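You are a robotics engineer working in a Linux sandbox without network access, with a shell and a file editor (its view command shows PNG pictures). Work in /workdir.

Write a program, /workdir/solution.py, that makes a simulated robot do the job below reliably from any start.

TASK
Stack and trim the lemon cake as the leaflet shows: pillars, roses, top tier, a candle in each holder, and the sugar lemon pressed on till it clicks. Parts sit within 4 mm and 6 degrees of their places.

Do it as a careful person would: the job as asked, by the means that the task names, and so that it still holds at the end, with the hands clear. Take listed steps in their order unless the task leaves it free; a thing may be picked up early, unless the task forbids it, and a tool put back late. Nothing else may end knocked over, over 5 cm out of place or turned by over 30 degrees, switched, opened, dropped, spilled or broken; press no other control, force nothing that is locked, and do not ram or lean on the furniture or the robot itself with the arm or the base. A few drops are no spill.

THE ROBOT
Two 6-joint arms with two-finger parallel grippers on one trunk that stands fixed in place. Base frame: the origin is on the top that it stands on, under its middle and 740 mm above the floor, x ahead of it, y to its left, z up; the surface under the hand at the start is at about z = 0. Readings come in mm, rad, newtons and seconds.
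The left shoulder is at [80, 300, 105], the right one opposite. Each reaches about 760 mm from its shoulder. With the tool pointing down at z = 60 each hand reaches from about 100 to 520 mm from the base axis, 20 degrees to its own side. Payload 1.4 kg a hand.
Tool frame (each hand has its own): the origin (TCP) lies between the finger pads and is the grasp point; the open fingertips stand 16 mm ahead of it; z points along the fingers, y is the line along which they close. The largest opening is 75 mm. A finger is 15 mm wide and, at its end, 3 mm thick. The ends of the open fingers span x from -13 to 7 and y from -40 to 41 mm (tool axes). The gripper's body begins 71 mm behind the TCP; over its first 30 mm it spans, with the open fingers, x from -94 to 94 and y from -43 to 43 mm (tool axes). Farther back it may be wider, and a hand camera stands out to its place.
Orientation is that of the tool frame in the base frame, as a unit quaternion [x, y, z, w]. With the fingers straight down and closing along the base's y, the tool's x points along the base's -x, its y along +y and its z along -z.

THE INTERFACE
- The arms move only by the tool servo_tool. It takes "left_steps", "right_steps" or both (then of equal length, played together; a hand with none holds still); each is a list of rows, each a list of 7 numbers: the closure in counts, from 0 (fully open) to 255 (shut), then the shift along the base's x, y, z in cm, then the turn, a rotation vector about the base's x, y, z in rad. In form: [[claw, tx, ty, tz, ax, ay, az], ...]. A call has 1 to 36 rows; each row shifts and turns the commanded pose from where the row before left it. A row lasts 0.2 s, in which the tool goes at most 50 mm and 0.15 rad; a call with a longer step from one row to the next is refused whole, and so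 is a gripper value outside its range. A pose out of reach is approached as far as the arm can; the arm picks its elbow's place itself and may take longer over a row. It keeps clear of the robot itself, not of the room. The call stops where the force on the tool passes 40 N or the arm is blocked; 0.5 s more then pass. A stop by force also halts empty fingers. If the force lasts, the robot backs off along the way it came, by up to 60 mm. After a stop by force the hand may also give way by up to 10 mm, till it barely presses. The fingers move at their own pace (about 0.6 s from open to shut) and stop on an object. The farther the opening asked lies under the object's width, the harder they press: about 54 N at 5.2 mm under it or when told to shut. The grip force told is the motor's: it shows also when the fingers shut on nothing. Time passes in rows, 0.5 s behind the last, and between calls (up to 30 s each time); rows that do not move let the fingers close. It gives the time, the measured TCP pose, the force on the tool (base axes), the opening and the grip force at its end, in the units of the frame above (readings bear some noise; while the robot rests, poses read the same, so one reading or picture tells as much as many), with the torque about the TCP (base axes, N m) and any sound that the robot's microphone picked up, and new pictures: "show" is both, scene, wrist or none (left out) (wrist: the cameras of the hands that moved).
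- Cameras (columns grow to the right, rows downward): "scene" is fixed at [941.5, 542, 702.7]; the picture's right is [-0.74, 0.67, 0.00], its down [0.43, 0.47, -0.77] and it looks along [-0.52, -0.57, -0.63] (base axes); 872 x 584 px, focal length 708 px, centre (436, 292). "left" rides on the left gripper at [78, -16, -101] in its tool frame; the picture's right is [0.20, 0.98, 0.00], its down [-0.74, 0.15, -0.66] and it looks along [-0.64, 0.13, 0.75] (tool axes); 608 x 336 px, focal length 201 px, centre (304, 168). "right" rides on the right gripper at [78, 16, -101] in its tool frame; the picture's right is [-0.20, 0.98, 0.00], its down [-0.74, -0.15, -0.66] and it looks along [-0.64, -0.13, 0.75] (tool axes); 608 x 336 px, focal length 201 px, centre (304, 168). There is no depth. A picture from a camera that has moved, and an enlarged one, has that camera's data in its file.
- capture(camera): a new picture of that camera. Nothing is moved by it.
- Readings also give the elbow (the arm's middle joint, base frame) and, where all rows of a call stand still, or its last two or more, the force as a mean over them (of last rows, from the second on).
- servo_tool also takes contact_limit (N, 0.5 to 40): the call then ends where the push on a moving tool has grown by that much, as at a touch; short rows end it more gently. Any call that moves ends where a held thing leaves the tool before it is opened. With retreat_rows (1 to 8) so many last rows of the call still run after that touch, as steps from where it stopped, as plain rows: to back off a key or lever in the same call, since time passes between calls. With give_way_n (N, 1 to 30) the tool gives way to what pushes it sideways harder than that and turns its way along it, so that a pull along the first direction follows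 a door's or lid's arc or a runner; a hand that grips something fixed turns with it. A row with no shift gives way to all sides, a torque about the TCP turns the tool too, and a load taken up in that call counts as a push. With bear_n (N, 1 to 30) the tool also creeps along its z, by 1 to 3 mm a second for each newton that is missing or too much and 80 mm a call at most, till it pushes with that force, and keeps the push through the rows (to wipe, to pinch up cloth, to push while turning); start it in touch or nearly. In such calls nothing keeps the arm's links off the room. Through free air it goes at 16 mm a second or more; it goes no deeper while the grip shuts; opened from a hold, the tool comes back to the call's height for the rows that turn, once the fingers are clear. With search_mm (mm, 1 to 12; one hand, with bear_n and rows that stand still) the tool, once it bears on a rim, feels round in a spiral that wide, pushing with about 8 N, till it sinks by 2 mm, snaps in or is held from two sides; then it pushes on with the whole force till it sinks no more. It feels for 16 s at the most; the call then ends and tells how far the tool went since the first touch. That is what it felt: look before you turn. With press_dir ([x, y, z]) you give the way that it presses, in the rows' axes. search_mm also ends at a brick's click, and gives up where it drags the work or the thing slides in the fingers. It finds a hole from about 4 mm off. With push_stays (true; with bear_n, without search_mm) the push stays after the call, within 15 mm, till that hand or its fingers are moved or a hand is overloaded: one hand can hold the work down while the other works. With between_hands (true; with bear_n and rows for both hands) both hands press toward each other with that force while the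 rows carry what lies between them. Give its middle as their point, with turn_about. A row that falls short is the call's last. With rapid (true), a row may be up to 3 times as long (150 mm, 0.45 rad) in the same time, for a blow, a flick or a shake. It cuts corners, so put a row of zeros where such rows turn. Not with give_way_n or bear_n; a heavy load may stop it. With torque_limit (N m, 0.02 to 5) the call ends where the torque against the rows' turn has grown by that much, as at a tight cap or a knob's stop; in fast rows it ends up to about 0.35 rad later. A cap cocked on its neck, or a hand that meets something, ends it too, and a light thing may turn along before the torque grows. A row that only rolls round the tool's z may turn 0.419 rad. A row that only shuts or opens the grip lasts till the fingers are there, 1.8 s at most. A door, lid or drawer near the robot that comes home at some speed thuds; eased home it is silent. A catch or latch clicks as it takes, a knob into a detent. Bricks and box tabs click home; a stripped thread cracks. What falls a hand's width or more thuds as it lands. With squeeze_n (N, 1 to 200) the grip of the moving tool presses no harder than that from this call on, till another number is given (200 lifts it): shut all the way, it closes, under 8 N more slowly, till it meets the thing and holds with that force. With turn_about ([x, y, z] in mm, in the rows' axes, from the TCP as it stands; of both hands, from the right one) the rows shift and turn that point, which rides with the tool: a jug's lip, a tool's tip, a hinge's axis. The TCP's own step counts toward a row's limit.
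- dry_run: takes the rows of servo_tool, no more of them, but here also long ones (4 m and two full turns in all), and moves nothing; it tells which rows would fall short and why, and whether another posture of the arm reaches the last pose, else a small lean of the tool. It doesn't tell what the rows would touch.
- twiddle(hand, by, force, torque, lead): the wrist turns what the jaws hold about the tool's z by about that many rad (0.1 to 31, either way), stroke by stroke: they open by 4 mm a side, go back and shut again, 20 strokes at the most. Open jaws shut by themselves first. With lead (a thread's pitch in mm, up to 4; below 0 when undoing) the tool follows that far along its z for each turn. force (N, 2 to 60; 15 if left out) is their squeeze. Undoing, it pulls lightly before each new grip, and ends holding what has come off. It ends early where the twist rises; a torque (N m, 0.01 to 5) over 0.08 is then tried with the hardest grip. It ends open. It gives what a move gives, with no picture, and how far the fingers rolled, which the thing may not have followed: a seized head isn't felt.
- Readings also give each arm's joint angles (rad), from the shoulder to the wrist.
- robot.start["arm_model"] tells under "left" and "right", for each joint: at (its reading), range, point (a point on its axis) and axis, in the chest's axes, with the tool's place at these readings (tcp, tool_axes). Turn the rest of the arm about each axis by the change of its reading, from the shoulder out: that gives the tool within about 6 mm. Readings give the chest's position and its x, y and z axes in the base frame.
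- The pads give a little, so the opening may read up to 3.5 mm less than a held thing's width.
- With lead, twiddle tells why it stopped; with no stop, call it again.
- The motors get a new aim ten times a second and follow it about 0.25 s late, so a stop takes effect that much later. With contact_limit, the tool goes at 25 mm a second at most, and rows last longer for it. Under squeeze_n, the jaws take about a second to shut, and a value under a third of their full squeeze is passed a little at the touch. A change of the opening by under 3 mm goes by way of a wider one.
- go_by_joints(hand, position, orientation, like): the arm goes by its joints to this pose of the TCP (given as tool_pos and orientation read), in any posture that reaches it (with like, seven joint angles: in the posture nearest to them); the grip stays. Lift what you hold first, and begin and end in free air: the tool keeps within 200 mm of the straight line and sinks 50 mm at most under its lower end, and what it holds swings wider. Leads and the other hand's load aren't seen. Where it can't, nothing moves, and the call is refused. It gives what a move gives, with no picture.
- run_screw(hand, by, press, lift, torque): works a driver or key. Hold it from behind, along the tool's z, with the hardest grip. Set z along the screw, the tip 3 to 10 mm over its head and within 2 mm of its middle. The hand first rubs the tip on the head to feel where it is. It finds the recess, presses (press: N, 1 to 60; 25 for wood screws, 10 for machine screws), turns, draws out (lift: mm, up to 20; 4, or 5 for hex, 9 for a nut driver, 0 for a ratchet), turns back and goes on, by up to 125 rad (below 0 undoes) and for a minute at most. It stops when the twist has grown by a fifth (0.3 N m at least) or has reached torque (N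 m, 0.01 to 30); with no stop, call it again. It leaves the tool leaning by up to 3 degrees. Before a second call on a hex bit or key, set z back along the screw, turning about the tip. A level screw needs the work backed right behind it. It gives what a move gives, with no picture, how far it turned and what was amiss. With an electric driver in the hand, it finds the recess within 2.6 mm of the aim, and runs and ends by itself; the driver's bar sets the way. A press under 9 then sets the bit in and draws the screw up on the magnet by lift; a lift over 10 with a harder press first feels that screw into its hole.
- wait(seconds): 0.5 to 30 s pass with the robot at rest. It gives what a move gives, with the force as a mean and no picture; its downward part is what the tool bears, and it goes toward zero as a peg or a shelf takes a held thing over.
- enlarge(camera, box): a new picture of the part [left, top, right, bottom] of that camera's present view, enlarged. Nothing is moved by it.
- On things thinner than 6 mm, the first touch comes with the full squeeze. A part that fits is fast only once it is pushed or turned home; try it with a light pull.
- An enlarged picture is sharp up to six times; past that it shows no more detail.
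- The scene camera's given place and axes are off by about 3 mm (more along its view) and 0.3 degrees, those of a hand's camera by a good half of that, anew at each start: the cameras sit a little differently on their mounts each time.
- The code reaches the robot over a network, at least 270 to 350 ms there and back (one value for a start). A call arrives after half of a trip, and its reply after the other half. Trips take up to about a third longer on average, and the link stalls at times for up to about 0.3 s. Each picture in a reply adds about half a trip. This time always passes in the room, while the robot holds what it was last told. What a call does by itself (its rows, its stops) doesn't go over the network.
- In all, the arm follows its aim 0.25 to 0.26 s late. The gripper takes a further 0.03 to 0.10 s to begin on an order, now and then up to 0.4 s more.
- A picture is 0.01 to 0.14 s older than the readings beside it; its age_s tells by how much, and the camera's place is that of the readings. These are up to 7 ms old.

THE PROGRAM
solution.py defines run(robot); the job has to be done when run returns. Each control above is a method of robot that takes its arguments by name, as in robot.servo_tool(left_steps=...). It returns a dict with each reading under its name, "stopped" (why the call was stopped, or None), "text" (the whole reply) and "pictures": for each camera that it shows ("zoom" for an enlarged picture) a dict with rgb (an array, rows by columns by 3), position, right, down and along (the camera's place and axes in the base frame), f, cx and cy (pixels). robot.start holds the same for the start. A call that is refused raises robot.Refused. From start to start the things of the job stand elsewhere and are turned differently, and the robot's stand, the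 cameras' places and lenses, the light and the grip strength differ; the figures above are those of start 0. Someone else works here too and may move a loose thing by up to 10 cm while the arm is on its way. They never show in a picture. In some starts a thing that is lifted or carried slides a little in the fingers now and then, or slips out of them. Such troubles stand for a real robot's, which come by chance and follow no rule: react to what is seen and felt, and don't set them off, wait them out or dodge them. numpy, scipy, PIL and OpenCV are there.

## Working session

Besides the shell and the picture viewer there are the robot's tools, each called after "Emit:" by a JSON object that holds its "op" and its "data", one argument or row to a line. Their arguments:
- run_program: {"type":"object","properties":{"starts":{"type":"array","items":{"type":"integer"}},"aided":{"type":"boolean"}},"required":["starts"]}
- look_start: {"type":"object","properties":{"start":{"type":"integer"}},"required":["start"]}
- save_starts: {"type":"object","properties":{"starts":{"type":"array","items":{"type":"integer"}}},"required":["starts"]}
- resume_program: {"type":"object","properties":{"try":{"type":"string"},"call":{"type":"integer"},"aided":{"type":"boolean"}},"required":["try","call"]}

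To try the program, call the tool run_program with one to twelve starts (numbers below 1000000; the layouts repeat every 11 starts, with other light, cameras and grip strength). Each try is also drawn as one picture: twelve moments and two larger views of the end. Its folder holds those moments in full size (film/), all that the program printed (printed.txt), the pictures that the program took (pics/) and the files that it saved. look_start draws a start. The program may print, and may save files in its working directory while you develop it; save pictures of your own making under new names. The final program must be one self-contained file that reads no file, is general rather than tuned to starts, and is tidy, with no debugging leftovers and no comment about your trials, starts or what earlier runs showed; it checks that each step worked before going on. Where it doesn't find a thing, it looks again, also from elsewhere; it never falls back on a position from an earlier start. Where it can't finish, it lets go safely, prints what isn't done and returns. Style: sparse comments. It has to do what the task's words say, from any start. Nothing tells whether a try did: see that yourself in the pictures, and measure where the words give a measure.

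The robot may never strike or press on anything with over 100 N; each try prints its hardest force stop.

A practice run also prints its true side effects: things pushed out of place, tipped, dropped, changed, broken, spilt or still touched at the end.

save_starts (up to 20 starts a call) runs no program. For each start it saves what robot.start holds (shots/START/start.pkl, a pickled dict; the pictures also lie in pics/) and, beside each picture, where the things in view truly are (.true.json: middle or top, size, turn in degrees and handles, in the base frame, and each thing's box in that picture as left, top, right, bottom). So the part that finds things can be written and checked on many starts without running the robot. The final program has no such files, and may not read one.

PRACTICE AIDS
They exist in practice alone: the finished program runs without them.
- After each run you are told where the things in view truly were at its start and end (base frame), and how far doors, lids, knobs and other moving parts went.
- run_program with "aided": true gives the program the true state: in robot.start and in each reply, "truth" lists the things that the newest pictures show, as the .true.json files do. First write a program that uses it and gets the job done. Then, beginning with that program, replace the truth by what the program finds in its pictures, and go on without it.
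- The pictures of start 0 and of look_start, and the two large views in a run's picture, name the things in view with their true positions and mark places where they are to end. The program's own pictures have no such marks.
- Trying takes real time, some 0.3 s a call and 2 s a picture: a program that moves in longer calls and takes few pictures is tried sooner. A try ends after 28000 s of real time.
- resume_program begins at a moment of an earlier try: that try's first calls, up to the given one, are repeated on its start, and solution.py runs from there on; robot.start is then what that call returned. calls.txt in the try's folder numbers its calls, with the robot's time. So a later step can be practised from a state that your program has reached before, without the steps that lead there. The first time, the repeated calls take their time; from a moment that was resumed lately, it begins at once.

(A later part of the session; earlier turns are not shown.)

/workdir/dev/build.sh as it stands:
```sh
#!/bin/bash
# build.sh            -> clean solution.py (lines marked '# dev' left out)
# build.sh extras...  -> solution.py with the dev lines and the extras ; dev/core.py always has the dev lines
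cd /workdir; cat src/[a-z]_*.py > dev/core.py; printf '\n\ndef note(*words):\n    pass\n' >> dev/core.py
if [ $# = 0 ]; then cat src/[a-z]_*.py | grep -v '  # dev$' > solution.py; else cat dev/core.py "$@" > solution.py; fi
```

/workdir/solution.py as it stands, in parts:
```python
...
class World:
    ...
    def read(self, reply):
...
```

Emit:
{"op": "run_program", "data": {
  "starts": [79,1001,1046,1035,1014,1009,1020,1012,1054,1019,1088]
}}

```text
start 79: the program ran to its end; ended at 1117 s after 638 calls; force stops 0; side effects: none; picture: runs/034_start79/film.png
truly, at the start (base frame, mm): bottom cake tier middle [397.0, 141.0, 33.0], turned 87.0 degrees; cake pillar middle [400.0, -131.0, 49.0], turned 105.0 degrees; cake pillar middle [386.0, -78.0, 49.0], turned 105.0 degrees; cake pillar middle [342.0, -146.0, 49.0], turned 105.0 degrees; cake pillar middle [328.0, -93.0, 49.0], turned 105.0 degrees; sugar rose middle [467.0, 341.0, 25.0], turned 80.0 degrees; sugar rose middle [479.0, 410.0, 25.0], turned 80.0 degrees; sugar rose middle [491.0, 479.0, 25.0], turned 80.0 degrees; sugar rose middle [418.0, 349.0, 25.0], turned 80.0 degrees; sugar rose middle [430.0, 418.0, 25.0], turned 80.0 degrees; sugar rose middle [441.0, 487.0, 25.0], turned 80.0 degrees; top cake tier middle [437.0, -230.0, 82.0], turned 105.0 degrees; candle holder middle [364.0, 346.0, 22.0], turned 80.0 degrees; cake candle middle [314.0, 354.0, 38.0], turned 80.0 degrees; candle holder middle [373.0, 400.0, 22.0], turned 80.0 degrees; cake candle middle [323.0, 408.0, 38.0], turned 80.0 degrees
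truly, at the end (base frame, mm): bottom cake tier middle [397.0, 141.0, 33.0], turned 87.0 degrees; cake pillar middle [370.0, 171.0, 79.0], turned 96.0 degrees; cake pillar middle [427.0, 168.0, 79.0], turned 106.0 degrees; sugar rose middle [460.0, 174.0, 66.0], turned 76.0 degrees; sugar rose middle [394.0, 72.0, 66.0], turned 11.0 degrees; sugar rose middle [400.0, 212.0, 66.0], turned 44.0 degrees; sugar rose middle [338.0, 179.0, 66.0], turned 51.0 degrees; sugar rose middle [456.0, 103.0, 66.0], turned 44.0 degrees; top cake tier middle [398.0, 141.0, 159.0], turned 87.0 degrees; candle holder middle [365.0, 142.0, 164.0], turned 123.0 degrees; cake candle middle [365.0, 142.0, 200.0], turned 106.0 degrees; candle holder middle [397.0, 106.0, 164.0], turned 1.0 degrees; cake candle middle [397.0, 106.0, 200.0], turned 100.0 degrees; candle holder middle [432.0, 139.0, 164.0], turned 47.0 degrees; cake candle middle [400.0, 175.0, 200.0], turned 85.0 degrees; candle holder middle [400.0, 175.0, 164.0], turned 28.0 degrees
real 1901 s

start 1001: the program ran to its end; ended at 1240 s after 709 calls; force stops 0; side effects: none; picture: runs/034_start1001/film.png
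truly, at the start (base frame, mm): bottom cake tier middle [467.0, -14.0, 33.0], turned 82.0 degrees; cake pillar middle [444.0, -275.0, 49.0], turned 97.0 degrees; cake pillar middle [438.0, -220.0, 49.0], turned 97.0 degrees; cake pillar middle [385.0, -282.0, 49.0], turned 97.0 degrees; cake pillar middle [378.0, -228.0, 49.0], turned 97.0 degrees; sugar rose middle [509.0, 185.0, 25.0], turned 85.0 degrees; sugar rose middle [515.0, 255.0, 25.0], turned 85.0 degrees; sugar rose middle [521.0, 325.0, 25.0], turned 85.0 degrees; sugar rose middle [460.0, 190.0, 25.0], turned 85.0 degrees; sugar rose middle [465.0, 259.0, 25.0], turned 85.0 degrees; sugar rose middle [471.0, 329.0, 25.0], turned 85.0 degrees; top cake tier middle [467.0, -378.0, 82.0], turned 97.0 degrees; candle holder middle [406.0, 182.0, 22.0], turned 85.0 degrees; cake candle middle [356.0, 186.0, 38.0], turned 85.0 degrees; candle holder middle [410.0, 236.0, 22.0], turned 85.0 degrees; cake candle middle [361.0, 241.0, 38.0], turned 85.0 degrees
truly, at the end (base frame, mm): bottom cake tier middle [467.0, -14.0, 33.0], turned 82.0 degrees; cake pillar middle [443.0, 18.0, 79.0], turned -139.0 degrees; cake pillar middle [492.0, -46.0, 79.0], turned -180.0 degrees; cake pillar middle [435.0, -38.0, 79.0], turned -167.0 degrees; cake pillar middle [499.0, 11.0, 79.0], turned -137.0 degrees; sugar rose middle [533.0, 12.0, 66.0], turned 4.0 degrees; sugar rose middle [412.0, 28.0, 66.0], turned 68.0 degrees; sugar rose middle [477.0, 55.0, 66.0], turned 52.0 degrees; sugar rose middle [522.0, -57.0, 66.0], turned 141.0 degrees; sugar rose middle [403.0, -41.0, 66.0], turned 78.0 degrees; sugar rose middle [458.0, -83.0, 66.0], turned 68.0 degrees; top cake tier middle [467.0, -15.0, 159.0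], turned 173.0 degrees; candle holder middle [463.0, -48.0, 164.0], turned 10.0 degrees; cake candle middle [472.0, 19.0, 200.0], turned 98.0 degrees; candle holder middle [471.0, 19.0, 164.0], turned 84.0 degrees; cake candle middle [434.0, -11.0, 200.0], turned 124.0 degrees
real 2165 s

start 1046: the program ran to its end; ended at 1191 s after 663 calls; force stops 0; side effects: none; picture: runs/034_start1046/film.png
truly, at the start (base frame, mm): bottom cake tier middle [501.0, 70.0, 33.0], turned 79.0 degrees; cake pillar middle [448.0, -232.0, 49.0], turned 92.0 degrees; cake pillar middle [446.0, -177.0, 49.0], turned 92.0 degrees; cake pillar middle [388.0, -234.0, 49.0], turned 92.0 degrees; cake pillar middle [386.0, -179.0, 49.0], turned 92.0 degrees; sugar rose middle [514.0, 294.0, 25.0], turned 81.0 degrees; sugar rose middle [525.0, 363.0, 25.0], turned 81.0 degrees; sugar rose middle [537.0, 432.0, 25.0], turned 81.0 degrees; sugar rose middle [465.0, 302.0, 25.0], turned 81.0 degrees; sugar rose middle [476.0, 371.0, 25.0], turned 81.0 degrees; sugar rose middle [487.0, 440.0, 25.0], turned 81.0 degrees; top cake tier middle [461.0, -337.0, 82.0], turned 92.0 degrees; candle holder middle [410.0, 299.0, 22.0], turned 81.0 degrees; cake candle middle [361.0, 307.0, 38.0], turned 81.0 degrees; candle holder middle [419.0, 353.0, 22.0], turned 81.0 degrees; cake candle middle [370.0, 361.0, 38.0], turned 81.0 degrees
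truly, at the end (base frame, mm): bottom cake tier middle [501.0, 70.0, 33.0], turned 79.0 degrees; cake pillar middle [480.0, 104.0, 79.0], turned 107.0 degrees; cake pillar middle [524.0, 37.0, 79.0], turned -176.0 degrees; cake pillar middle [469.0, 49.0, 79.0], turned -147.0 degrees; cake pillar middle [535.0, 93.0, 79.0], turned 118.0 degrees; sugar rose middle [568.0, 93.0, 66.0], turned 61.0 degrees; sugar rose middle [488.0, 2.0, 66.0], turned 14.0 degrees; sugar rose middle [449.0, 117.0, 66.0], turned 41.0 degrees; sugar rose middle [554.0, 24.0, 66.0], turned 92.0 degrees; sugar rose middle [516.0, 139.0, 66.0], turned 35.0 degrees; top cake tier middle [502.0, 71.0, 159.0], turned -101.0 degrees; candle holder middle [469.0, 77.0, 164.0], turned -14.0 degrees; cake candle middle [470.0, 77.0, 200.0], turned 127.0 degrees; candle holder middle [496.0, 37.0, 164.0], turned 1.0 degrees; cake candle middle [496.0, 37.0, 200.0], turned -32.0 degrees; candle holder middle [509.0, 104.0, 164.0], turned 0.0 degrees
real 2075 s

start 1035: the program ran to its end; ended at 1241 s after 711 calls; force stops 0; side effects: none; picture: runs/034_start1035/film.png
truly, at the start (base frame, mm): bottom cake tier middle [501.0, 70.0, 33.0], turned 79.0 degrees; cake pillar middle [448.0, -232.0, 49.0], turned 92.0 degrees; cake pillar middle [446.0, -177.0, 49.0], turned 92.0 degrees; cake pillar middle [388.0, -234.0, 49.0], turned 92.0 degrees; cake pillar middle [386.0, -179.0, 49.0], turned 92.0 degrees; sugar rose middle [514.0, 294.0, 25.0], turned 81.0 degrees; sugar rose middle [525.0, 363.0, 25.0], turned 81.0 degrees; sugar rose middle [537.0, 432.0, 25.0], turned 81.0 degrees; sugar rose middle [465.0, 302.0, 25.0], turned 81.0 degrees; sugar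 rose middle [476.0, 371.0, 25.0], turned 81.0 degrees; sugar rose middle [487.0, 440.0, 25.0], turned 81.0 degrees; top cake tier middle [461.0, -337.0, 82.0], turned 92.0 degrees; candle holder middle [410.0, 299.0, 22.0], turned 81.0 degrees; cake candle middle [361.0, 307.0, 38.0], turned 81.0 degrees; candle holder middle [419.0, 353.0, 22.0], turned 81.0 degrees; cake candle middle [370.0, 361.0, 38.0], turned 81.0 degrees
truly, at the end (base frame, mm): bottom cake tier middle [501.0, 70.0, 33.0], turned 79.0 degrees; cake pillar middle [479.0, 103.0, 79.0], turned 108.0 degrees; cake pillar middle [523.0, 37.0, 79.0], turned 176.0 degrees; cake pillar middle [468.0, 48.0, 79.0], turned -148.0 degrees; cake pillar middle [534.0, 92.0, 79.0], turned 126.0 degrees; sugar rose middle [568.0, 93.0, 66.0], turned 62.0 degrees; sugar rose middle [488.0, 1.0, 66.0], turned 14.0 degrees; sugar rose middle [449.0, 116.0, 66.0], turned 41.0 degrees; sugar rose middle [554.0, 25.0, 66.0], turned 92.0 degrees; sugar rose middle [516.0, 139.0, 66.0], turned 36.0 degrees; top cake tier middle [500.0, 70.0, 159.0], turned -101.0 degrees; candle holder middle [467.0, 76.0, 164.0], turned 0.0 degrees; cake candle middle [467.0, 77.0, 200.0], turned -28.0 degrees; candle holder middle [494.0, 36.0, 164.0], turned -2.0 degrees; cake candle middle [495.0, 36.0, 200.0], turned -32.0 degrees; candle holder middle [507.0, 103.0, 164.0], turned -4.0 degrees
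real 2123 s

start 1014: the program ran to its end; ended at 1083 s after 627 calls; force stops 0; side effects: none; picture: runs/034_start1014/film.png
truly, at the start (base frame, mm): bottom cake tier middle [397.0, 141.0, 33.0], turned 87.0 degrees; cake pillar middle [400.0, -131.0, 49.0], turned 105.0 degrees; cake pillar middle [386.0, -78.0, 49.0], turned 105.0 degrees; cake pillar middle [342.0, -146.0, 49.0], turned 105.0 degrees; cake pillar middle [328.0, -93.0, 49.0], turned 105.0 degrees; sugar rose middle [467.0, 341.0, 25.0], turned 80.0 degrees; sugar rose middle [479.0, 410.0, 25.0], turned 80.0 degrees; sugar rose middle [491.0, 479.0, 25.0], turned 80.0 degrees; sugar rose middle [418.0, 349.0, 25.0], turned 80.0 degrees; sugar rose middle [430.0, 418.0, 25.0], turned 80.0 degrees; sugar rose middle [441.0, 487.0, 25.0], turned 80.0 degrees; top cake tier middle [437.0, -230.0, 82.0], turned 105.0 degrees; candle holder middle [364.0, 346.0, 22.0], turned 80.0 degrees; cake candle middle [314.0, 354.0, 38.0], turned 80.0 degrees; candle holder middle [373.0, 400.0, 22.0], turned 80.0 degrees; cake candle middle [323.0, 408.0, 38.0], turned 80.0 degrees
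truly, at the end (base frame, mm): bottom cake tier middle [397.0, 141.0, 33.0], turned 87.0 degrees; cake pillar middle [371.0, 171.0, 79.0], turned -141.0 degrees; cake pillar middle [424.0, 112.0, 79.0], turned 176.0 degrees; cake pillar middle [427.0, 168.0, 79.0], turned 100.0 degrees; cake pillar middle [368.0, 115.0, 79.0], turned 80.0 degrees; sugar rose middle [339.0, 180.0, 66.0], turned 65.0 degrees; sugar rose middle [460.0, 174.0, 66.0], turned 76.0 degrees; sugar rose middle [394.0, 71.0, 66.0], turned 9.0 degrees; sugar rose middle [456.0, 103.0, 66.0], turned 60.0 degrees; sugar rose middle [401.0, 211.0, 66.0], turned 38.0 degrees; sugar rose middle [335.0, 109.0, 66.0], turned 69.0 degrees; top cake tier middle [398.0, 141.0, 159.0], turned 87.0 degrees; candle holder middle [364.0, 143.0, 164.0], turned 130.0 degrees; cake candle middle [364.0, 143.0, 200.0], turned 101.0 degrees; candle holder middle [397.0, 107.0, 164.0], turned 101.0 degrees; cake candle middle [397.0, 108.0, 200.0], turned 104.0 degrees
real 1955 s

start 1009: the program ran to its end; ended at 1329 s after 777 calls; force stops 0; side effects: none; picture: runs/034_start1009/film.png
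truly, at the start (base frame, mm): bottom cake tier middle [466.0, -78.0, 33.0], turned 83.0 degrees; cake pillar middle [448.0, -336.0, 49.0], turned 88.0 degrees; cake pillar middle [450.0, -281.0, 49.0], turned 88.0 degrees; cake pillar middle [388.0, -334.0, 49.0], turned 88.0 degrees; cake pillar middle [390.0, -279.0, 49.0], turned 88.0 degrees; sugar rose middle [541.0, 171.0, 25.0], turned 94.0 degrees; sugar rose middle [537.0, 241.0, 25.0], turned 94.0 degrees; sugar rose middle [533.0, 311.0, 25.0], turned 94.0 degrees; sugar rose middle [491.0, 168.0, 25.0], turned 94.0 degrees; sugar rose middle [487.0, 238.0, 25.0], turned 94.0 degrees; sugar rose middle [483.0, 308.0, 25.0], turned 94.0 degrees; top cake tier middle [455.0, -441.0, 82.0], turned 88.0 degrees; candle holder middle [439.0, 153.0, 22.0], turned 94.0 degrees; cake candle middle [389.0, 150.0, 38.0], turned 94.0 degrees; candle holder middle [436.0, 208.0, 22.0], turned 94.0 degrees; cake candle middle [386.0, 204.0, 38.0], turned 94.0 degrees
truly, at the end (base frame, mm): bottom cake tier middle [466.0, -78.0, 33.0], turned 83.0 degrees; cake pillar middle [497.0, -54.0, 79.0], turned 80.0 degrees; cake pillar middle [490.0, -110.0, 79.0], turned 91.0 degrees; cake pillar middle [434.0, -103.0, 79.0], turned 74.0 degrees; cake pillar middle [440.0, -47.0, 79.0], turned 58.0 degrees; sugar rose middle [474.0, -9.0, 66.0], turned 72.0 degrees; sugar rose middle [409.0, -36.0, 66.0], turned 76.0 degrees; sugar rose middle [402.0, -106.0, 66.0], turned 64.0 degrees; sugar rose middle [530.0, -51.0, 66.0], turned -7.0 degrees; sugar rose middle [458.0, -148.0, 66.0], turned 91.0 degrees; sugar rose middle [522.0, -120.0, 66.0], turned 55.0 degrees; top cake tier middle [465.0, -79.0, 159.0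], turned 174.0 degrees; candle holder middle [462.0, -113.0, 164.0], turned 84.0 degrees; cake candle middle [469.0, -46.0, 200.0], turned 123.0 degrees; candle holder middle [469.0, -45.0, 164.0], turned 100.0 degrees; cake candle middle [432.0, -75.0, 200.0], turned 95.0 degrees
real 2246 s

start 1020: the program ran to its end; ended at 1323 s after 751 calls; force stops 0; side effects: none; picture: runs/034_start1020/film.png
truly, at the start (base frame, mm): bottom cake tier middle [466.0, -78.0, 33.0], turned 83.0 degrees; cake pillar middle [448.0, -336.0, 49.0], turned 88.0 degrees; cake pillar middle [450.0, -281.0, 49.0], turned 88.0 degrees; cake pillar middle [388.0, -334.0, 49.0], turned 88.0 degrees; cake pillar middle [390.0, -279.0, 49.0], turned 88.0 degrees; sugar rose middle [541.0, 171.0, 25.0], turned 94.0 degrees; sugar rose middle [537.0, 241.0, 25.0], turned 94.0 degrees; sugar rose middle [533.0, 311.0, 25.0], turned 94.0 degrees; sugar rose middle [491.0, 168.0, 25.0], turned 94.0 degrees; sugar rose middle [487.0, 238.0, 25.0], turned 94.0 degrees; sugar rose middle [483.0, 308.0, 25.0], turned 94.0 degrees; top cake tier middle [455.0, -441.0, 82.0], turned 88.0 degrees; candle holder middle [439.0, 153.0, 22.0], turned 94.0 degrees; cake candle middle [389.0, 150.0, 38.0], turned 94.0 degrees; candle holder middle [436.0, 208.0, 22.0], turned 94.0 degrees; cake candle middle [386.0, 204.0, 38.0], turned 94.0 degrees
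truly, at the end (base frame, mm): bottom cake tier middle [466.0, -78.0, 33.0], turned 83.0 degrees; cake pillar middle [497.0, -53.0, 79.0], turned 81.0 degrees; cake pillar middle [490.0, -109.0, 79.0], turned 90.0 degrees; cake pillar middle [441.0, -47.0, 79.0], turned 65.0 degrees; cake pillar middle [434.0, -102.0, 79.0], turned 56.0 degrees; sugar rose middle [474.0, -8.0, 66.0], turned 73.0 degrees; sugar rose middle [410.0, -36.0, 66.0], turned 76.0 degrees; sugar rose middle [402.0, -105.0, 66.0], turned 59.0 degrees; sugar rose middle [530.0, -51.0, 66.0], turned -9.0 degrees; sugar rose middle [458.0, -147.0, 66.0], turned 93.0 degrees; sugar rose middle [522.0, -120.0, 66.0], turned 55.0 degrees; top cake tier middle [466.0, -78.0, 159.0], turned 173.0 degrees; candle holder middle [462.0, -113.0, 164.0], turned 84.0 degrees; cake candle middle [470.0, -46.0, 200.0], turned 121.0 degrees; candle holder middle [470.0, -45.0, 164.0], turned 100.0 degrees; cake candle middle [432.0, -75.0, 200.0], turned 122.0 degrees
real 2255 s

start 1012: the program ran to its end; ended at 1210 s after 697 calls; force stops 0; side effects: none; picture: runs/034_start1012/film.png
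truly, at the start (base frame, mm): bottom cake tier middle [467.0, -14.0, 33.0], turned 82.0 degrees; cake pillar middle [444.0, -275.0, 49.0], turned 97.0 degrees; cake pillar middle [438.0, -220.0, 49.0], turned 97.0 degrees; cake pillar middle [385.0, -282.0, 49.0], turned 97.0 degrees; cake pillar middle [378.0, -228.0, 49.0], turned 97.0 degrees; sugar rose middle [509.0, 185.0, 25.0], turned 85.0 degrees; sugar rose middle [515.0, 255.0, 25.0], turned 85.0 degrees; sugar rose middle [521.0, 325.0, 25.0], turned 85.0 degrees; sugar rose middle [460.0, 190.0, 25.0], turned 85.0 degrees; sugar rose middle [465.0, 259.0, 25.0], turned 85.0 degrees; sugar rose middle [471.0, 329.0, 25.0], turned 85.0 degrees; top cake tier middle [467.0, -378.0, 82.0], turned 97.0 degrees; candle holder middle [406.0, 182.0, 22.0], turned 85.0 degrees; cake candle middle [356.0, 186.0, 38.0], turned 85.0 degrees; candle holder middle [410.0, 236.0, 22.0], turned 85.0 degrees; cake candle middle [361.0, 241.0, 38.0], turned 85.0 degrees
truly, at the end (base frame, mm): bottom cake tier middle [467.0, -14.0, 33.0], turned 82.0 degrees; cake pillar middle [491.0, -45.0, 79.0], turned -167.0 degrees; cake pillar middle [499.0, 11.0, 79.0], turned -126.0 degrees; cake pillar middle [435.0, -38.0, 79.0], turned -163.0 degrees; cake pillar middle [443.0, 19.0, 79.0], turned -168.0 degrees; sugar rose middle [477.0, 56.0, 66.0], turned 68.0 degrees; sugar rose middle [412.0, 29.0, 66.0], turned 71.0 degrees; sugar rose middle [458.0, -83.0, 66.0], turned 48.0 degrees; sugar rose middle [522.0, -57.0, 66.0], turned 147.0 degrees; sugar rose middle [403.0, -40.0, 66.0], turned 78.0 degrees; sugar rose middle [532.0, 12.0, 66.0], turned 88.0 degrees; top cake tier middle [468.0, -13.0, 159.0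], turned 172.0 degrees; candle holder middle [462.0, -47.0, 164.0], turned 15.0 degrees; cake candle middle [502.0, -19.0, 200.0], turned 125.0 degrees; candle holder middle [472.0, 21.0, 164.0], turned 113.0 degrees; cake candle middle [435.0, -10.0, 200.0], turned 123.0 degrees
real 2127 s

start 1054: the program ran to its end; ended at 1257 s after 700 calls; force stops 0; side effects: none; picture: runs/034_start1054/film.png
truly, at the start (base frame, mm): bottom cake tier middle [475.0, -15.0, 33.0], turned 108.0 degrees; cake pillar middle [452.0, -324.0, 49.0], turned 94.0 degrees; cake pillar middle [449.0, -269.0, 49.0], turned 94.0 degrees; cake pillar middle [392.0, -328.0, 49.0], turned 94.0 degrees; cake pillar middle [389.0, -273.0, 49.0], turned 94.0 degrees; sugar rose middle [517.0, 220.0, 25.0], turned 77.0 degrees; sugar rose middle [532.0, 288.0, 25.0], turned 77.0 degrees; sugar rose middle [548.0, 357.0, 25.0], turned 77.0 degrees; sugar rose middle [468.0, 231.0, 25.0], turned 77.0 degrees; sugar rose middle [484.0, 300.0, 25.0], turned 77.0 degrees; sugar rose middle [499.0, 368.0, 25.0], turned 77.0 degrees; top cake tier middle [469.0, -428.0, 82.0], turned 94.0 degrees; candle holder middle [414.0, 231.0, 22.0], turned 77.0 degrees; cake candle middle [365.0, 242.0, 38.0], turned 77.0 degrees; candle holder middle [426.0, 285.0, 22.0], turned 77.0 degrees; cake candle middle [377.0, 296.0, 38.0], turned 77.0 degrees
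truly, at the end (base frame, mm): bottom cake tier middle [476.0, -15.0, 33.0], turned 108.0 degrees; cake pillar middle [512.0, -32.0, 79.0], turned 133.0 degrees; cake pillar middle [494.0, 22.0, 79.0], turned 125.0 degrees; cake pillar middle [458.0, -50.0, 79.0], turned 67.0 degrees; sugar rose middle [522.0, 37.0, 66.0], turned -37.0 degrees; sugar rose middle [407.0, 0.0, 66.0], turned 25.0 degrees; sugar rose middle [497.0, -81.0, 66.0], turned 67.0 degrees; sugar rose middle [544.0, -30.0, 66.0], turned -27.0 degrees; sugar rose middle [429.0, -66.0, 66.0], turned 59.0 degrees; top cake tier middle [476.0, -13.0, 159.0], turned 108.0 degrees; candle holder middle [486.0, -45.0, 164.0], turned -38.0 degrees; cake candle middle [443.0, -23.0, 200.0], turned -35.0 degrees; candle holder middle [443.0, -23.0, 164.0], turned -49.0 degrees; cake candle middle [466.0, 18.0, 200.0], turned -23.0 degrees; candle holder middle [466.0, 18.0, 164.0], turned 68.0 degrees; cake candle middle [486.0, -45.0, 200.0], turned -51.0 degrees
real 2129 s

start 1019: the program ran to its end; ended at 1504 s after 891 calls; force stops 0; side effects: none; picture: runs/034_start1019/film.png
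truly, at the start (base frame, mm): bottom cake tier middle [491.0, -42.0, 33.0], turned 97.0 degrees; cake pillar middle [457.0, -304.0, 49.0], turned 117.0 degrees; cake pillar middle [431.0, -255.0, 49.0], turned 117.0 degrees; cake pillar middle [403.0, -332.0, 49.0], turned 117.0 degrees; cake pillar middle [378.0, -283.0, 49.0], turned 117.0 degrees; sugar rose middle [549.0, 169.0, 25.0], turned 99.0 degrees; sugar rose middle [538.0, 238.0, 25.0], turned 99.0 degrees; sugar rose middle [527.0, 307.0, 25.0], turned 99.0 degrees; sugar rose middle [499.0, 161.0, 25.0], turned 99.0 degrees; sugar rose middle [488.0, 230.0, 25.0], turned 99.0 degrees; sugar rose middle [477.0, 299.0, 25.0], turned 99.0 degrees; top cake tier middle [513.0, -393.0, 82.0], turned 117.0 degrees; candle holder middle [449.0, 140.0, 22.0], turned 99.0 degrees; cake candle middle [399.0, 133.0, 38.0], turned 99.0 degrees; candle holder middle [440.0, 195.0, 22.0], turned 99.0 degrees; cake candle middle [391.0, 187.0, 38.0], turned 99.0 degrees
truly, at the end (base frame, mm): bottom cake tier middle [492.0, -42.0, 33.0], turned 97.0 degrees; cake pillar middle [517.0, -10.0, 79.0], turned 154.0 degrees; cake pillar middle [524.0, -67.0, 79.0], turned 129.0 degrees; cake pillar middle [460.0, -18.0, 79.0], turned 103.0 degrees; cake pillar middle [468.0, -74.0, 79.0], turned 86.0 degrees; sugar rose middle [436.0, -85.0, 66.0], turned 112.0 degrees; sugar rose middle [427.0, -15.0, 66.0], turned 83.0 degrees; sugar rose middle [483.0, 27.0, 66.0], turned 90.0 degrees; sugar rose middle [501.0, -111.0, 66.0], turned 89.0 degrees; sugar rose middle [556.0, -68.0, 66.0], turned 59.0 degrees; sugar rose middle [547.0, 0.0, 66.0], turned 46.0 degrees; top cake tier middle [492.0, -43.0, 159.0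], turned -173.0 degrees; candle holder middle [489.0, -9.0, 164.0], turned 55.0 degrees; cake candle middle [458.0, -47.0, 200.0], turned 129.0 degrees; candle holder middle [458.0, -46.0, 164.0], turned 44.0 degrees; cake candle middle [489.0, -9.0, 200.0], turned 15.0 degrees
real 2608 s

start 1088: the program ran to its end; ended at 1100 s after 636 calls; force stops 0; side effects: none; picture: runs/034_start1088/film.png
truly, at the start (base frame, mm): bottom cake tier middle [408.0, 66.0, 33.0], turned 86.0 degrees; cake pillar middle [420.0, -182.0, 49.0], turned 98.0 degrees; cake pillar middle [413.0, -127.0, 49.0], turned 98.0 degrees; cake pillar middle [361.0, -189.0, 49.0], turned 98.0 degrees; cake pillar middle [354.0, -135.0, 49.0], turned 98.0 degrees; sugar rose middle [534.0, 266.0, 25.0], turned 86.0 degrees; sugar rose middle [539.0, 335.0, 25.0], turned 86.0 degrees; sugar rose middle [544.0, 405.0, 25.0], turned 86.0 degrees; sugar rose middle [484.0, 269.0, 25.0], turned 86.0 degrees; sugar rose middle [489.0, 339.0, 25.0], turned 86.0 degrees; sugar rose middle [494.0, 409.0, 25.0], turned 86.0 degrees; top cake tier middle [444.0, -284.0, 82.0], turned 98.0 degrees; candle holder middle [430.0, 261.0, 22.0], turned 86.0 degrees; cake candle middle [380.0, 265.0, 38.0], turned 86.0 degrees; candle holder middle [434.0, 316.0, 22.0], turned 86.0 degrees; cake candle middle [384.0, 320.0, 38.0], turned 86.0 degrees
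truly, at the end (base frame, mm): bottom cake tier middle [408.0, 66.0, 33.0], turned 86.0 degrees; cake pillar middle [378.0, 40.0, 79.0], turned 83.0 degrees; cake pillar middle [435.0, 36.0, 79.0], turned 93.0 degrees; cake pillar middle [382.0, 97.0, 79.0], turned 66.0 degrees; cake pillar middle [439.0, 93.0, 79.0], turned 89.0 degrees; sugar rose middle [467.0, 27.0, 66.0], turned 49.0 degrees; sugar rose middle [413.0, 136.0, 66.0], turned 48.0 degrees; sugar rose middle [350.0, 105.0, 66.0], turned 55.0 degrees; sugar rose middle [404.0, -4.0, 66.0], turned 19.0 degrees; sugar rose middle [470.0, 97.0, 66.0], turned 76.0 degrees; top cake tier middle [409.0, 66.0, 159.0], turned 86.0 degrees; candle holder middle [410.0, 101.0, 164.0], turned 69.0 degrees; cake candle middle [374.0, 69.0, 200.0], turned -11.0 degrees; candle holder middle [406.0, 32.0, 164.0], turned 18.0 degrees; cake candle middle [410.0, 101.0, 200.0], turned -9.0 degrees; candle holder middle [374.0, 69.0, 164.0], turned 40.0 degrees
real 1979 s
```

```bash
cd /workdir; for d in runs/034_*; do echo "== $d  $(cat $d/printed.txt | tr '\n' ' ' | cut -c1-80) snaps=$(grep -c 'snap' $d/log.txt)"; grep -h 'TROUBLE\|SLID\|leant\|Traceback\|STRAY\|anchor' $d/log.txt | cut -c1-140 | head -8; done; echo; grep -A14 ALARM runs/034_start79/log.txt | grep -v ' obs ' | cut -c1-150 | head -50
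```

```text
== runs/034_start1001  real 2165 s  snaps=1
  98   184 SLID [[-0.64 -0.81  1.35]
 108   195 SLID [[-0.98 -1.35  4.04]
 135   243 SLID [[-1.09 -0.35 -0.67]
 379   702 TROUBLE something was moved
 420   768 SLID [[ 0.34 -2.63 -1.66]
 421   768 TROUBLE the tier slid in the fingers
== runs/034_start1009  real 2246 s  snaps=1
 108   184 SLID [[ 0.29 -0.1  -2.69]
 393   698 TROUBLE something was moved
== runs/034_start1012  real 2127 s  snaps=1
== runs/034_start1014  real 1955 s  snaps=1
  44    88 SLID [[-0.39 -0.29 -1.41]
  73   136 SLID [[-0.1   0.23 -3.76]
 326   591 SLID [[ 0.16 -2.37  2.6 ]
== runs/034_start1019  real 2608 s  snaps=1
 132   222 SLID [[-0.93 -0.61 -1.3 ]
 186   325   REPLY None the right upper arm leant on something, up to 6 N
 188   325 TROUBLE the right arm touches the leaflet
 372   654 TROUBLE something was moved
== runs/034_start1020  real 2255 s  snaps=1
== runs/034_start1035  real 2123 s  snaps=1
  42    87 SLID [[-0.52  0.71 -1.39]
 143   257 SLID [[ 0.59  0.07 -2.8 ]
 172   307 SLID [[-1.4   0.21 -2.12]
 424   773 SLID [[ 0.3   0.8   2.28]
 429   778 SLID [[0.6  0.39 2.92]
 434   782 SLID [[0.36 0.14 1.71]
 456   827 SLID [[ 0.03 -1.31  3.55]
== runs/034_start1046  real 2075 s  snaps=1
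== runs/034_start1054  real 2129 s  snaps=1
== runs/034_start1088  real 1979 s  snaps=1
== runs/034_start79  real 1901 s  snaps=1

  88   166 ALARM tray 1
  88   166 travel right 0.00
  91   173 pin scene tray 0.87 874.00 [456.81 416.26   1.4 ]
  91   173 travel right 0.00
  93   183 look right 0.95 156.00 0.00 0 0.94 72.00
  95   185 look right 0.96 215.00 0.00 0 0.97 95.00
  97   189 at grasp [0.29 0.16 0.3 ]
  99   191 look right 0.91 156.00 0.00 0 0.82 71.00
  99   191 grasped 19.00 [-0.09  0.4   3.  ] 0.00
 101   196 place 1.18
 101   196 travel right 0.00
--
 211   395 ALARM cake 2
 211   395 travel left 0.00
 212   401 travel left 0.00
 215   406 pin left cake 0.91 430.00 [399.02 142.83   1.52]
 215   406 travel left 0.00
 217   414 look left 0.88 173.00 0.87 102.00 0.00 0
 217   414 grip 0.87 102.00 0.85 100.00 0.15
 219   418 look left 0.93 217.00 0.91 53.00 0.00 0
 219   418 grip 0.91 53.00 0.91 53.00 0.49
--
 389   711 ALARM lemon 2
 389   711 travel left 0.00
 390   716 travel left 0.00
 393   722 pin left lemon 1.00 40.00 [-0.48  1.01  0.  ]
 393   722 travel left 2.43
 395   726 look left 0.99 136.00 0.96 54.00 0.00 0
 395   726 grip 0.96 54.00 0.96 55.00 0.39
 397   729 look left 0.99 162.00 0.95 55.00 0.00 0
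 397   729 grip 0.95 55.00 0.96 54.00 1.18
```

```bash
cd /workdir && cat dev/stats.py | head -40; python dev/stats.py 034 2>&1 | cut -c1-220 | head -50
```

```text
import sys,glob,re,numpy as np
nums=lambda l:[float(x) for x in re.findall(r'-?\d+\.?\d*',l)]
for d in sorted(sum([glob.glob(f'/workdir/runs/{a}*') for a in sys.argv[1:]],[])):
    o=d.split('/')[-1]+':'; last=None
    for l in open(d+'/log.txt'):
        w=l.split()
        if len(w)<3: continue
        if w[2]=='ROUTE':
            o+=(' | '+w[3] if w[3]!=last else '')+' %s%d'%(w[4][0],float(w[6]))+('(%.0f)'%float(w[5]) if float(w[5])>12 else ''); last=w[3]
        elif w[2]=='entered':
            m=nums(l.split('entered')[1]); o+='!' if m[2]>3 else '~' if np.hypot(*m[:2])>1.6 else ''
        elif w[2]=='SLID': o+='s'
        elif w[2]=='REPLY' and w[4:5] in (['hardest'],['stops']): pass
        elif w[2]=='REPLY': o+='{%s %s}'%(w[0],' '.join(w[3:]).replace('None ','')[:70])
        elif w[2] in('TROUBLE','STRAY'): o+='<%s %s>'%(w[0],' '.join(w[3:])[:44])
        elif w[2]=='pin' and int(w[0])>9: o+='[pin %s %s %s]'%(w[0],w[4],w[5])
        elif w[2]=='travel' and float(w[4])>8: o+='[lack %d]'%float(w[4])
    print(o[:700])
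034_start1001: | pillar r60 r45 r55[pin 82 tray 0.85]ss r45s | rose l45(21) r55(16) l25(20)[pin 213 cake 0.95] l65(15) l45 r40 l25 l45 l30[pin 379 lemon 1.00]<379 something was moved> | tier r45s<421 the tier slid in the
034_start1009: | pillar r45 r35 r30[pin 79 tray 0.87]s r25 | rose l45(19) r50(15) l40(20)[pin 212 cake 0.97] l70(14) l45 r35 l40 l45 r40[pin 393 lemon 1.00]<393 something was moved> l45 | tier r40 | holder l55 l45 r50 l4
034_start1012: | pillar r50 l45 r45[pin 87 tray 0.88] r60 r45 | rose l45(21) r55(16)[pin 218 cake 0.98] l40(14) l45 r40 l25 l45 l30[pin 397 lemon 1.00] | tier r55 | holder l55 l55 l40 l40 | candle l50 l50 l40 l45 | lemon
034_start1014: | pillar r60s r45s r60[pin 92 tray 0.87] r50 | rose l15 l20 l25[pin 218 cake 0.90] l30 l20 l25 | tier r65s | holder l25 l25[pin 387 lemon 1.00] l30! l25 | candle l30 l30 l30 l30 | lemon r60{619 heard: snap
034_start1019: | pillar r45 r35 r40[pin 82 tray 0.85] r35s | rose l45(33) r40(28){186 the right upper arm leant on something, up to 6 N}<188 the right arm touches the leaflet>[pin 200 cake 0.99] l55(19) l45 r40! l50 l45[
034_start1020: | pillar r45 r35 r35[pin 77 tray 0.88] r25 | rose l45(20) r50(16) l40(20)[pin 209 cake 0.95] l70(14) l45 r35 l40 l45 r40[pin 378 lemon 1.00] l45 | tier r40 | holder l55 l45 r50 l45 l45 | candle l60 l60 l50
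034_start1035: | pillar l60s r55 r55[pin 92 tray 0.85] l35s r55s | rose l50(24) l55(22)[pin 228 cake 0.95] r65(14) l25 l55 l30 l30 | tier r70[pin 414 lemon 1.00]sss | holder l50s l40 l45 l35 | candle l50 l40 l45 l35 | le
034_start1046: | pillar l60 r60 r55[pin 76 tray 0.89] l35 r55 | rose l50(22) l55(23)[pin 211 cake 0.96] r65(14) l25 l55 l30 l30 | tier r65[pin 382 lemon 1.00] | holder l50 l40 l45 l35 | candle l50 l40 l45 l40 | lemon r60
034_start1054: | pillar r45 r55 r40[pin 86 tray 0.88] r45 | rose l25(20) l70(15) l45[pin 217 cake 0.94] r40 l55(13) l45 r40 l25 l45[pin 395 lemon 1.00] | tier r50 | holder l45 l50 l35 l40 | candle l45 l50 l40 l45 | lemon
034_start1088: | pillar l65 r50 r60[pin 89 tray 0.87] r45 | rose l50 l15 l40[pin 218 cake 0.94] l25! l25 l25 | tier r55 | holder l30 l40[pin 413 lemon 1.00] l25 l30 | candle l35 l35 l30 l30 | lemon r60!{628 heard: snap}
034_start79: | pillar l60 r50 r50[pin 91 tray 0.87] l25 r55 | rose l15 l20[pin 215 cake 0.91] l25 l30 l20 l40 | tier r65 | holder l25[pin 393 lemon 1.00] l25 l35 l25 | candle l30 l30 l30 l30 | lemon r60{630 heard: snap}
```

```bash
cd /workdir && for r in 019 020 027 034; do echo -n "$r: "; for d in runs/${r}_*; do echo -n "$(grep -c SLID $d/log.txt) "; done; echo; done; grep -B3 -A5 SLID runs/034_start1035/log.txt | grep -v ' obs ' | cut -c1-130 | sed -n 1,70p; ls runs/028_start77/film
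```

```text
019: 0 0 1 4 9 2 1 0 1 2 2 0 
020: 1 17 0 1 0 1 0 0 0 0 1 
027: 2 2 1 4 0 2 1 0 0 2 1 
034: 4 1 0 3 1 0 7 0 0 0 0 
  42    87 look left 1.00 112.00 0.80 91.00 0.00 0
  42    87 grip 0.80 91.00 0.93 89.00 1.10
  42    87 SLID [[-0.52  0.71 -1.39]
 [ 0.56  1.16 -2.54]]
  43    87 ACROSS 1.00 60.00 [ 1.71 -0.32 -0.67  0.  ]
  47    91 look left 1.00 153.00 0.96 90.00 0.00 0
--
 143   257 look left 0.99 211.00 0.74 69.00 0.00 0
 143   257 grip 0.74 69.00 0.87 67.00 1.41
 143   257 SLID [[ 0.59  0.07 -2.8 ]
 [-0.44  0.75  0.74]]
 144   257 ACROSS 1.00 35.00 [ 2.12 -1.1  -0.84  0.  ]
 144   257 home -0.06
 147   265 ROUTE pillar right 2.20 55.00 pil@bl-27,30 pil@ca-28,28
--
 172   307 look right 0.91 288.00 0.69 62.00 0.00 0
 172   307 grip 0.69 62.00 0.84 62.00 1.79
 172   307 SLID [[-1.4   0.21 -2.12]
 [ 0.24 -0.62  1.75]]
 173   307 ACROSS 0.82 62.00 [ 0.25 -0.13  1.35  0.  ]
 173   307 home 2.19
 176   314 travel right 0.00
--
 424   773 look right 0.79 28.00 0.71 77.00 0.00 0
 424   773 grip 0.71 77.00 0.84 74.00 1.96
 424   773 SLID [[ 0.3   0.8   2.28]
 [ 0.99  1.62 -0.88]]
 425   773 ACROSS 0.99 200.00 [-0.25 -3.24 -3.09  0.  ]
 425   773 hover [-2.15 -2.   -3.67]
 429   778 look right 0.50 22.00 0.76 71.00 0.00 0
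 429   778 grip 0.76 71.00 0.83 72.00 2.09
 429   778 SLID [[0.6  0.39 2.92]
 [0.47 1.27 0.09]]
 430   778 ACROSS 0.99 200.00 [-0.33 -2.41 -1.9   0.  ]
 430   778 hover [0.43 1.13 2.89]
 434   782 look right 0.76 21.00 0.77 70.00 0.00 0
 434   782 grip 0.77 70.00 0.81 73.00 1.16
 434   782 SLID [[0.36 0.14 1.71]
 [0.24 0.66 0.08]]
 435   782 ACROSS 0.99 200.00 [-0.08 -1.64 -1.3   0.  ]
 435   782 hover [-0.13  0.57 -0.04]
 436   785 entered [ 0.88 -0.11 -0.9 ] [ 4.8  2.8 -2.2]
--
 456   827 look left 0.99 139.00 0.97 63.00 0.00 0
 456   827 grip 0.97 63.00 0.99 70.00 1.01
 456   827 SLID [[ 0.03 -1.31  3.55]
 [ 0.5  -1.26  4.67]]
 457   827 ACROSS 1.00 27.00 [-3.49  0.24  0.77  0.  ]
 459   831 look left 1.00 144.00 0.81 26.00 0.00 0
00_0s.png
01_75s.png
02_164s.png
03_316s.png
04_420s.png
05_550s.png
06_754s.png
07_822s.png
08_894s.png
09_992s.png
10_1081s.png
11_1182s.png
```

```bash
cd /workdir && bash dev/build.sh && python -c "import ast;ast.parse(open('solution.py').read())" && wc -l solution.py && awk 'length>120{print FILENAME": "FNR}' solution.py; grep -n 'note(\|traceback\|# dev\|open(' solution.py; grep -n '#' solution.py | cut -c1-130; python - <<'E'
import ast,re,collections
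s=open('/workdir/solution.py').read(); t=ast.parse(s)
names=[n.name for n in ast.walk(t) if isinstance(n,(ast.FunctionDef,ast.ClassDef))]+[x.id for n in t.body if isinstance(n,ast.Assign) for g in n.targets for x in ast.walk(g) if isinstance(x,ast.Name)]
print('unused:',[n for n in names if len(re.findall(r'\b'+n+r'\b',s))<2 and n!='run'])
E
rm -rf /tmp/src_035; cp -r src /tmp/src_035; cp solution.py /tmp/solution_035.py; md5sum solution.py
```

```text
1739 solution.py
28:# ---------------------------------------------------------------- geometry
89:# ---------------------------------------------------------------- the arms
143:# ---------------------------------------------------------------- the things
232:# ---------------------------------------------------------------- pictures
354:# ---------------------------------------------------------------- the estimate
666:# ---------------------------------------------------------------- finding things
752:# ---------------------------------------------------------------- planning
829:        beyond = BOARDS['block'][0, 0] - 60  # other people's things may stand past the block
1039:# ---------------------------------------------------------------- moving
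1139:# ---------------------------------------------------------------- looking
1349:# ---------------------------------------------------------------- the job
unused: []
623ceb0ec7521756ce3e7044f25cd3a0  solution.py
```

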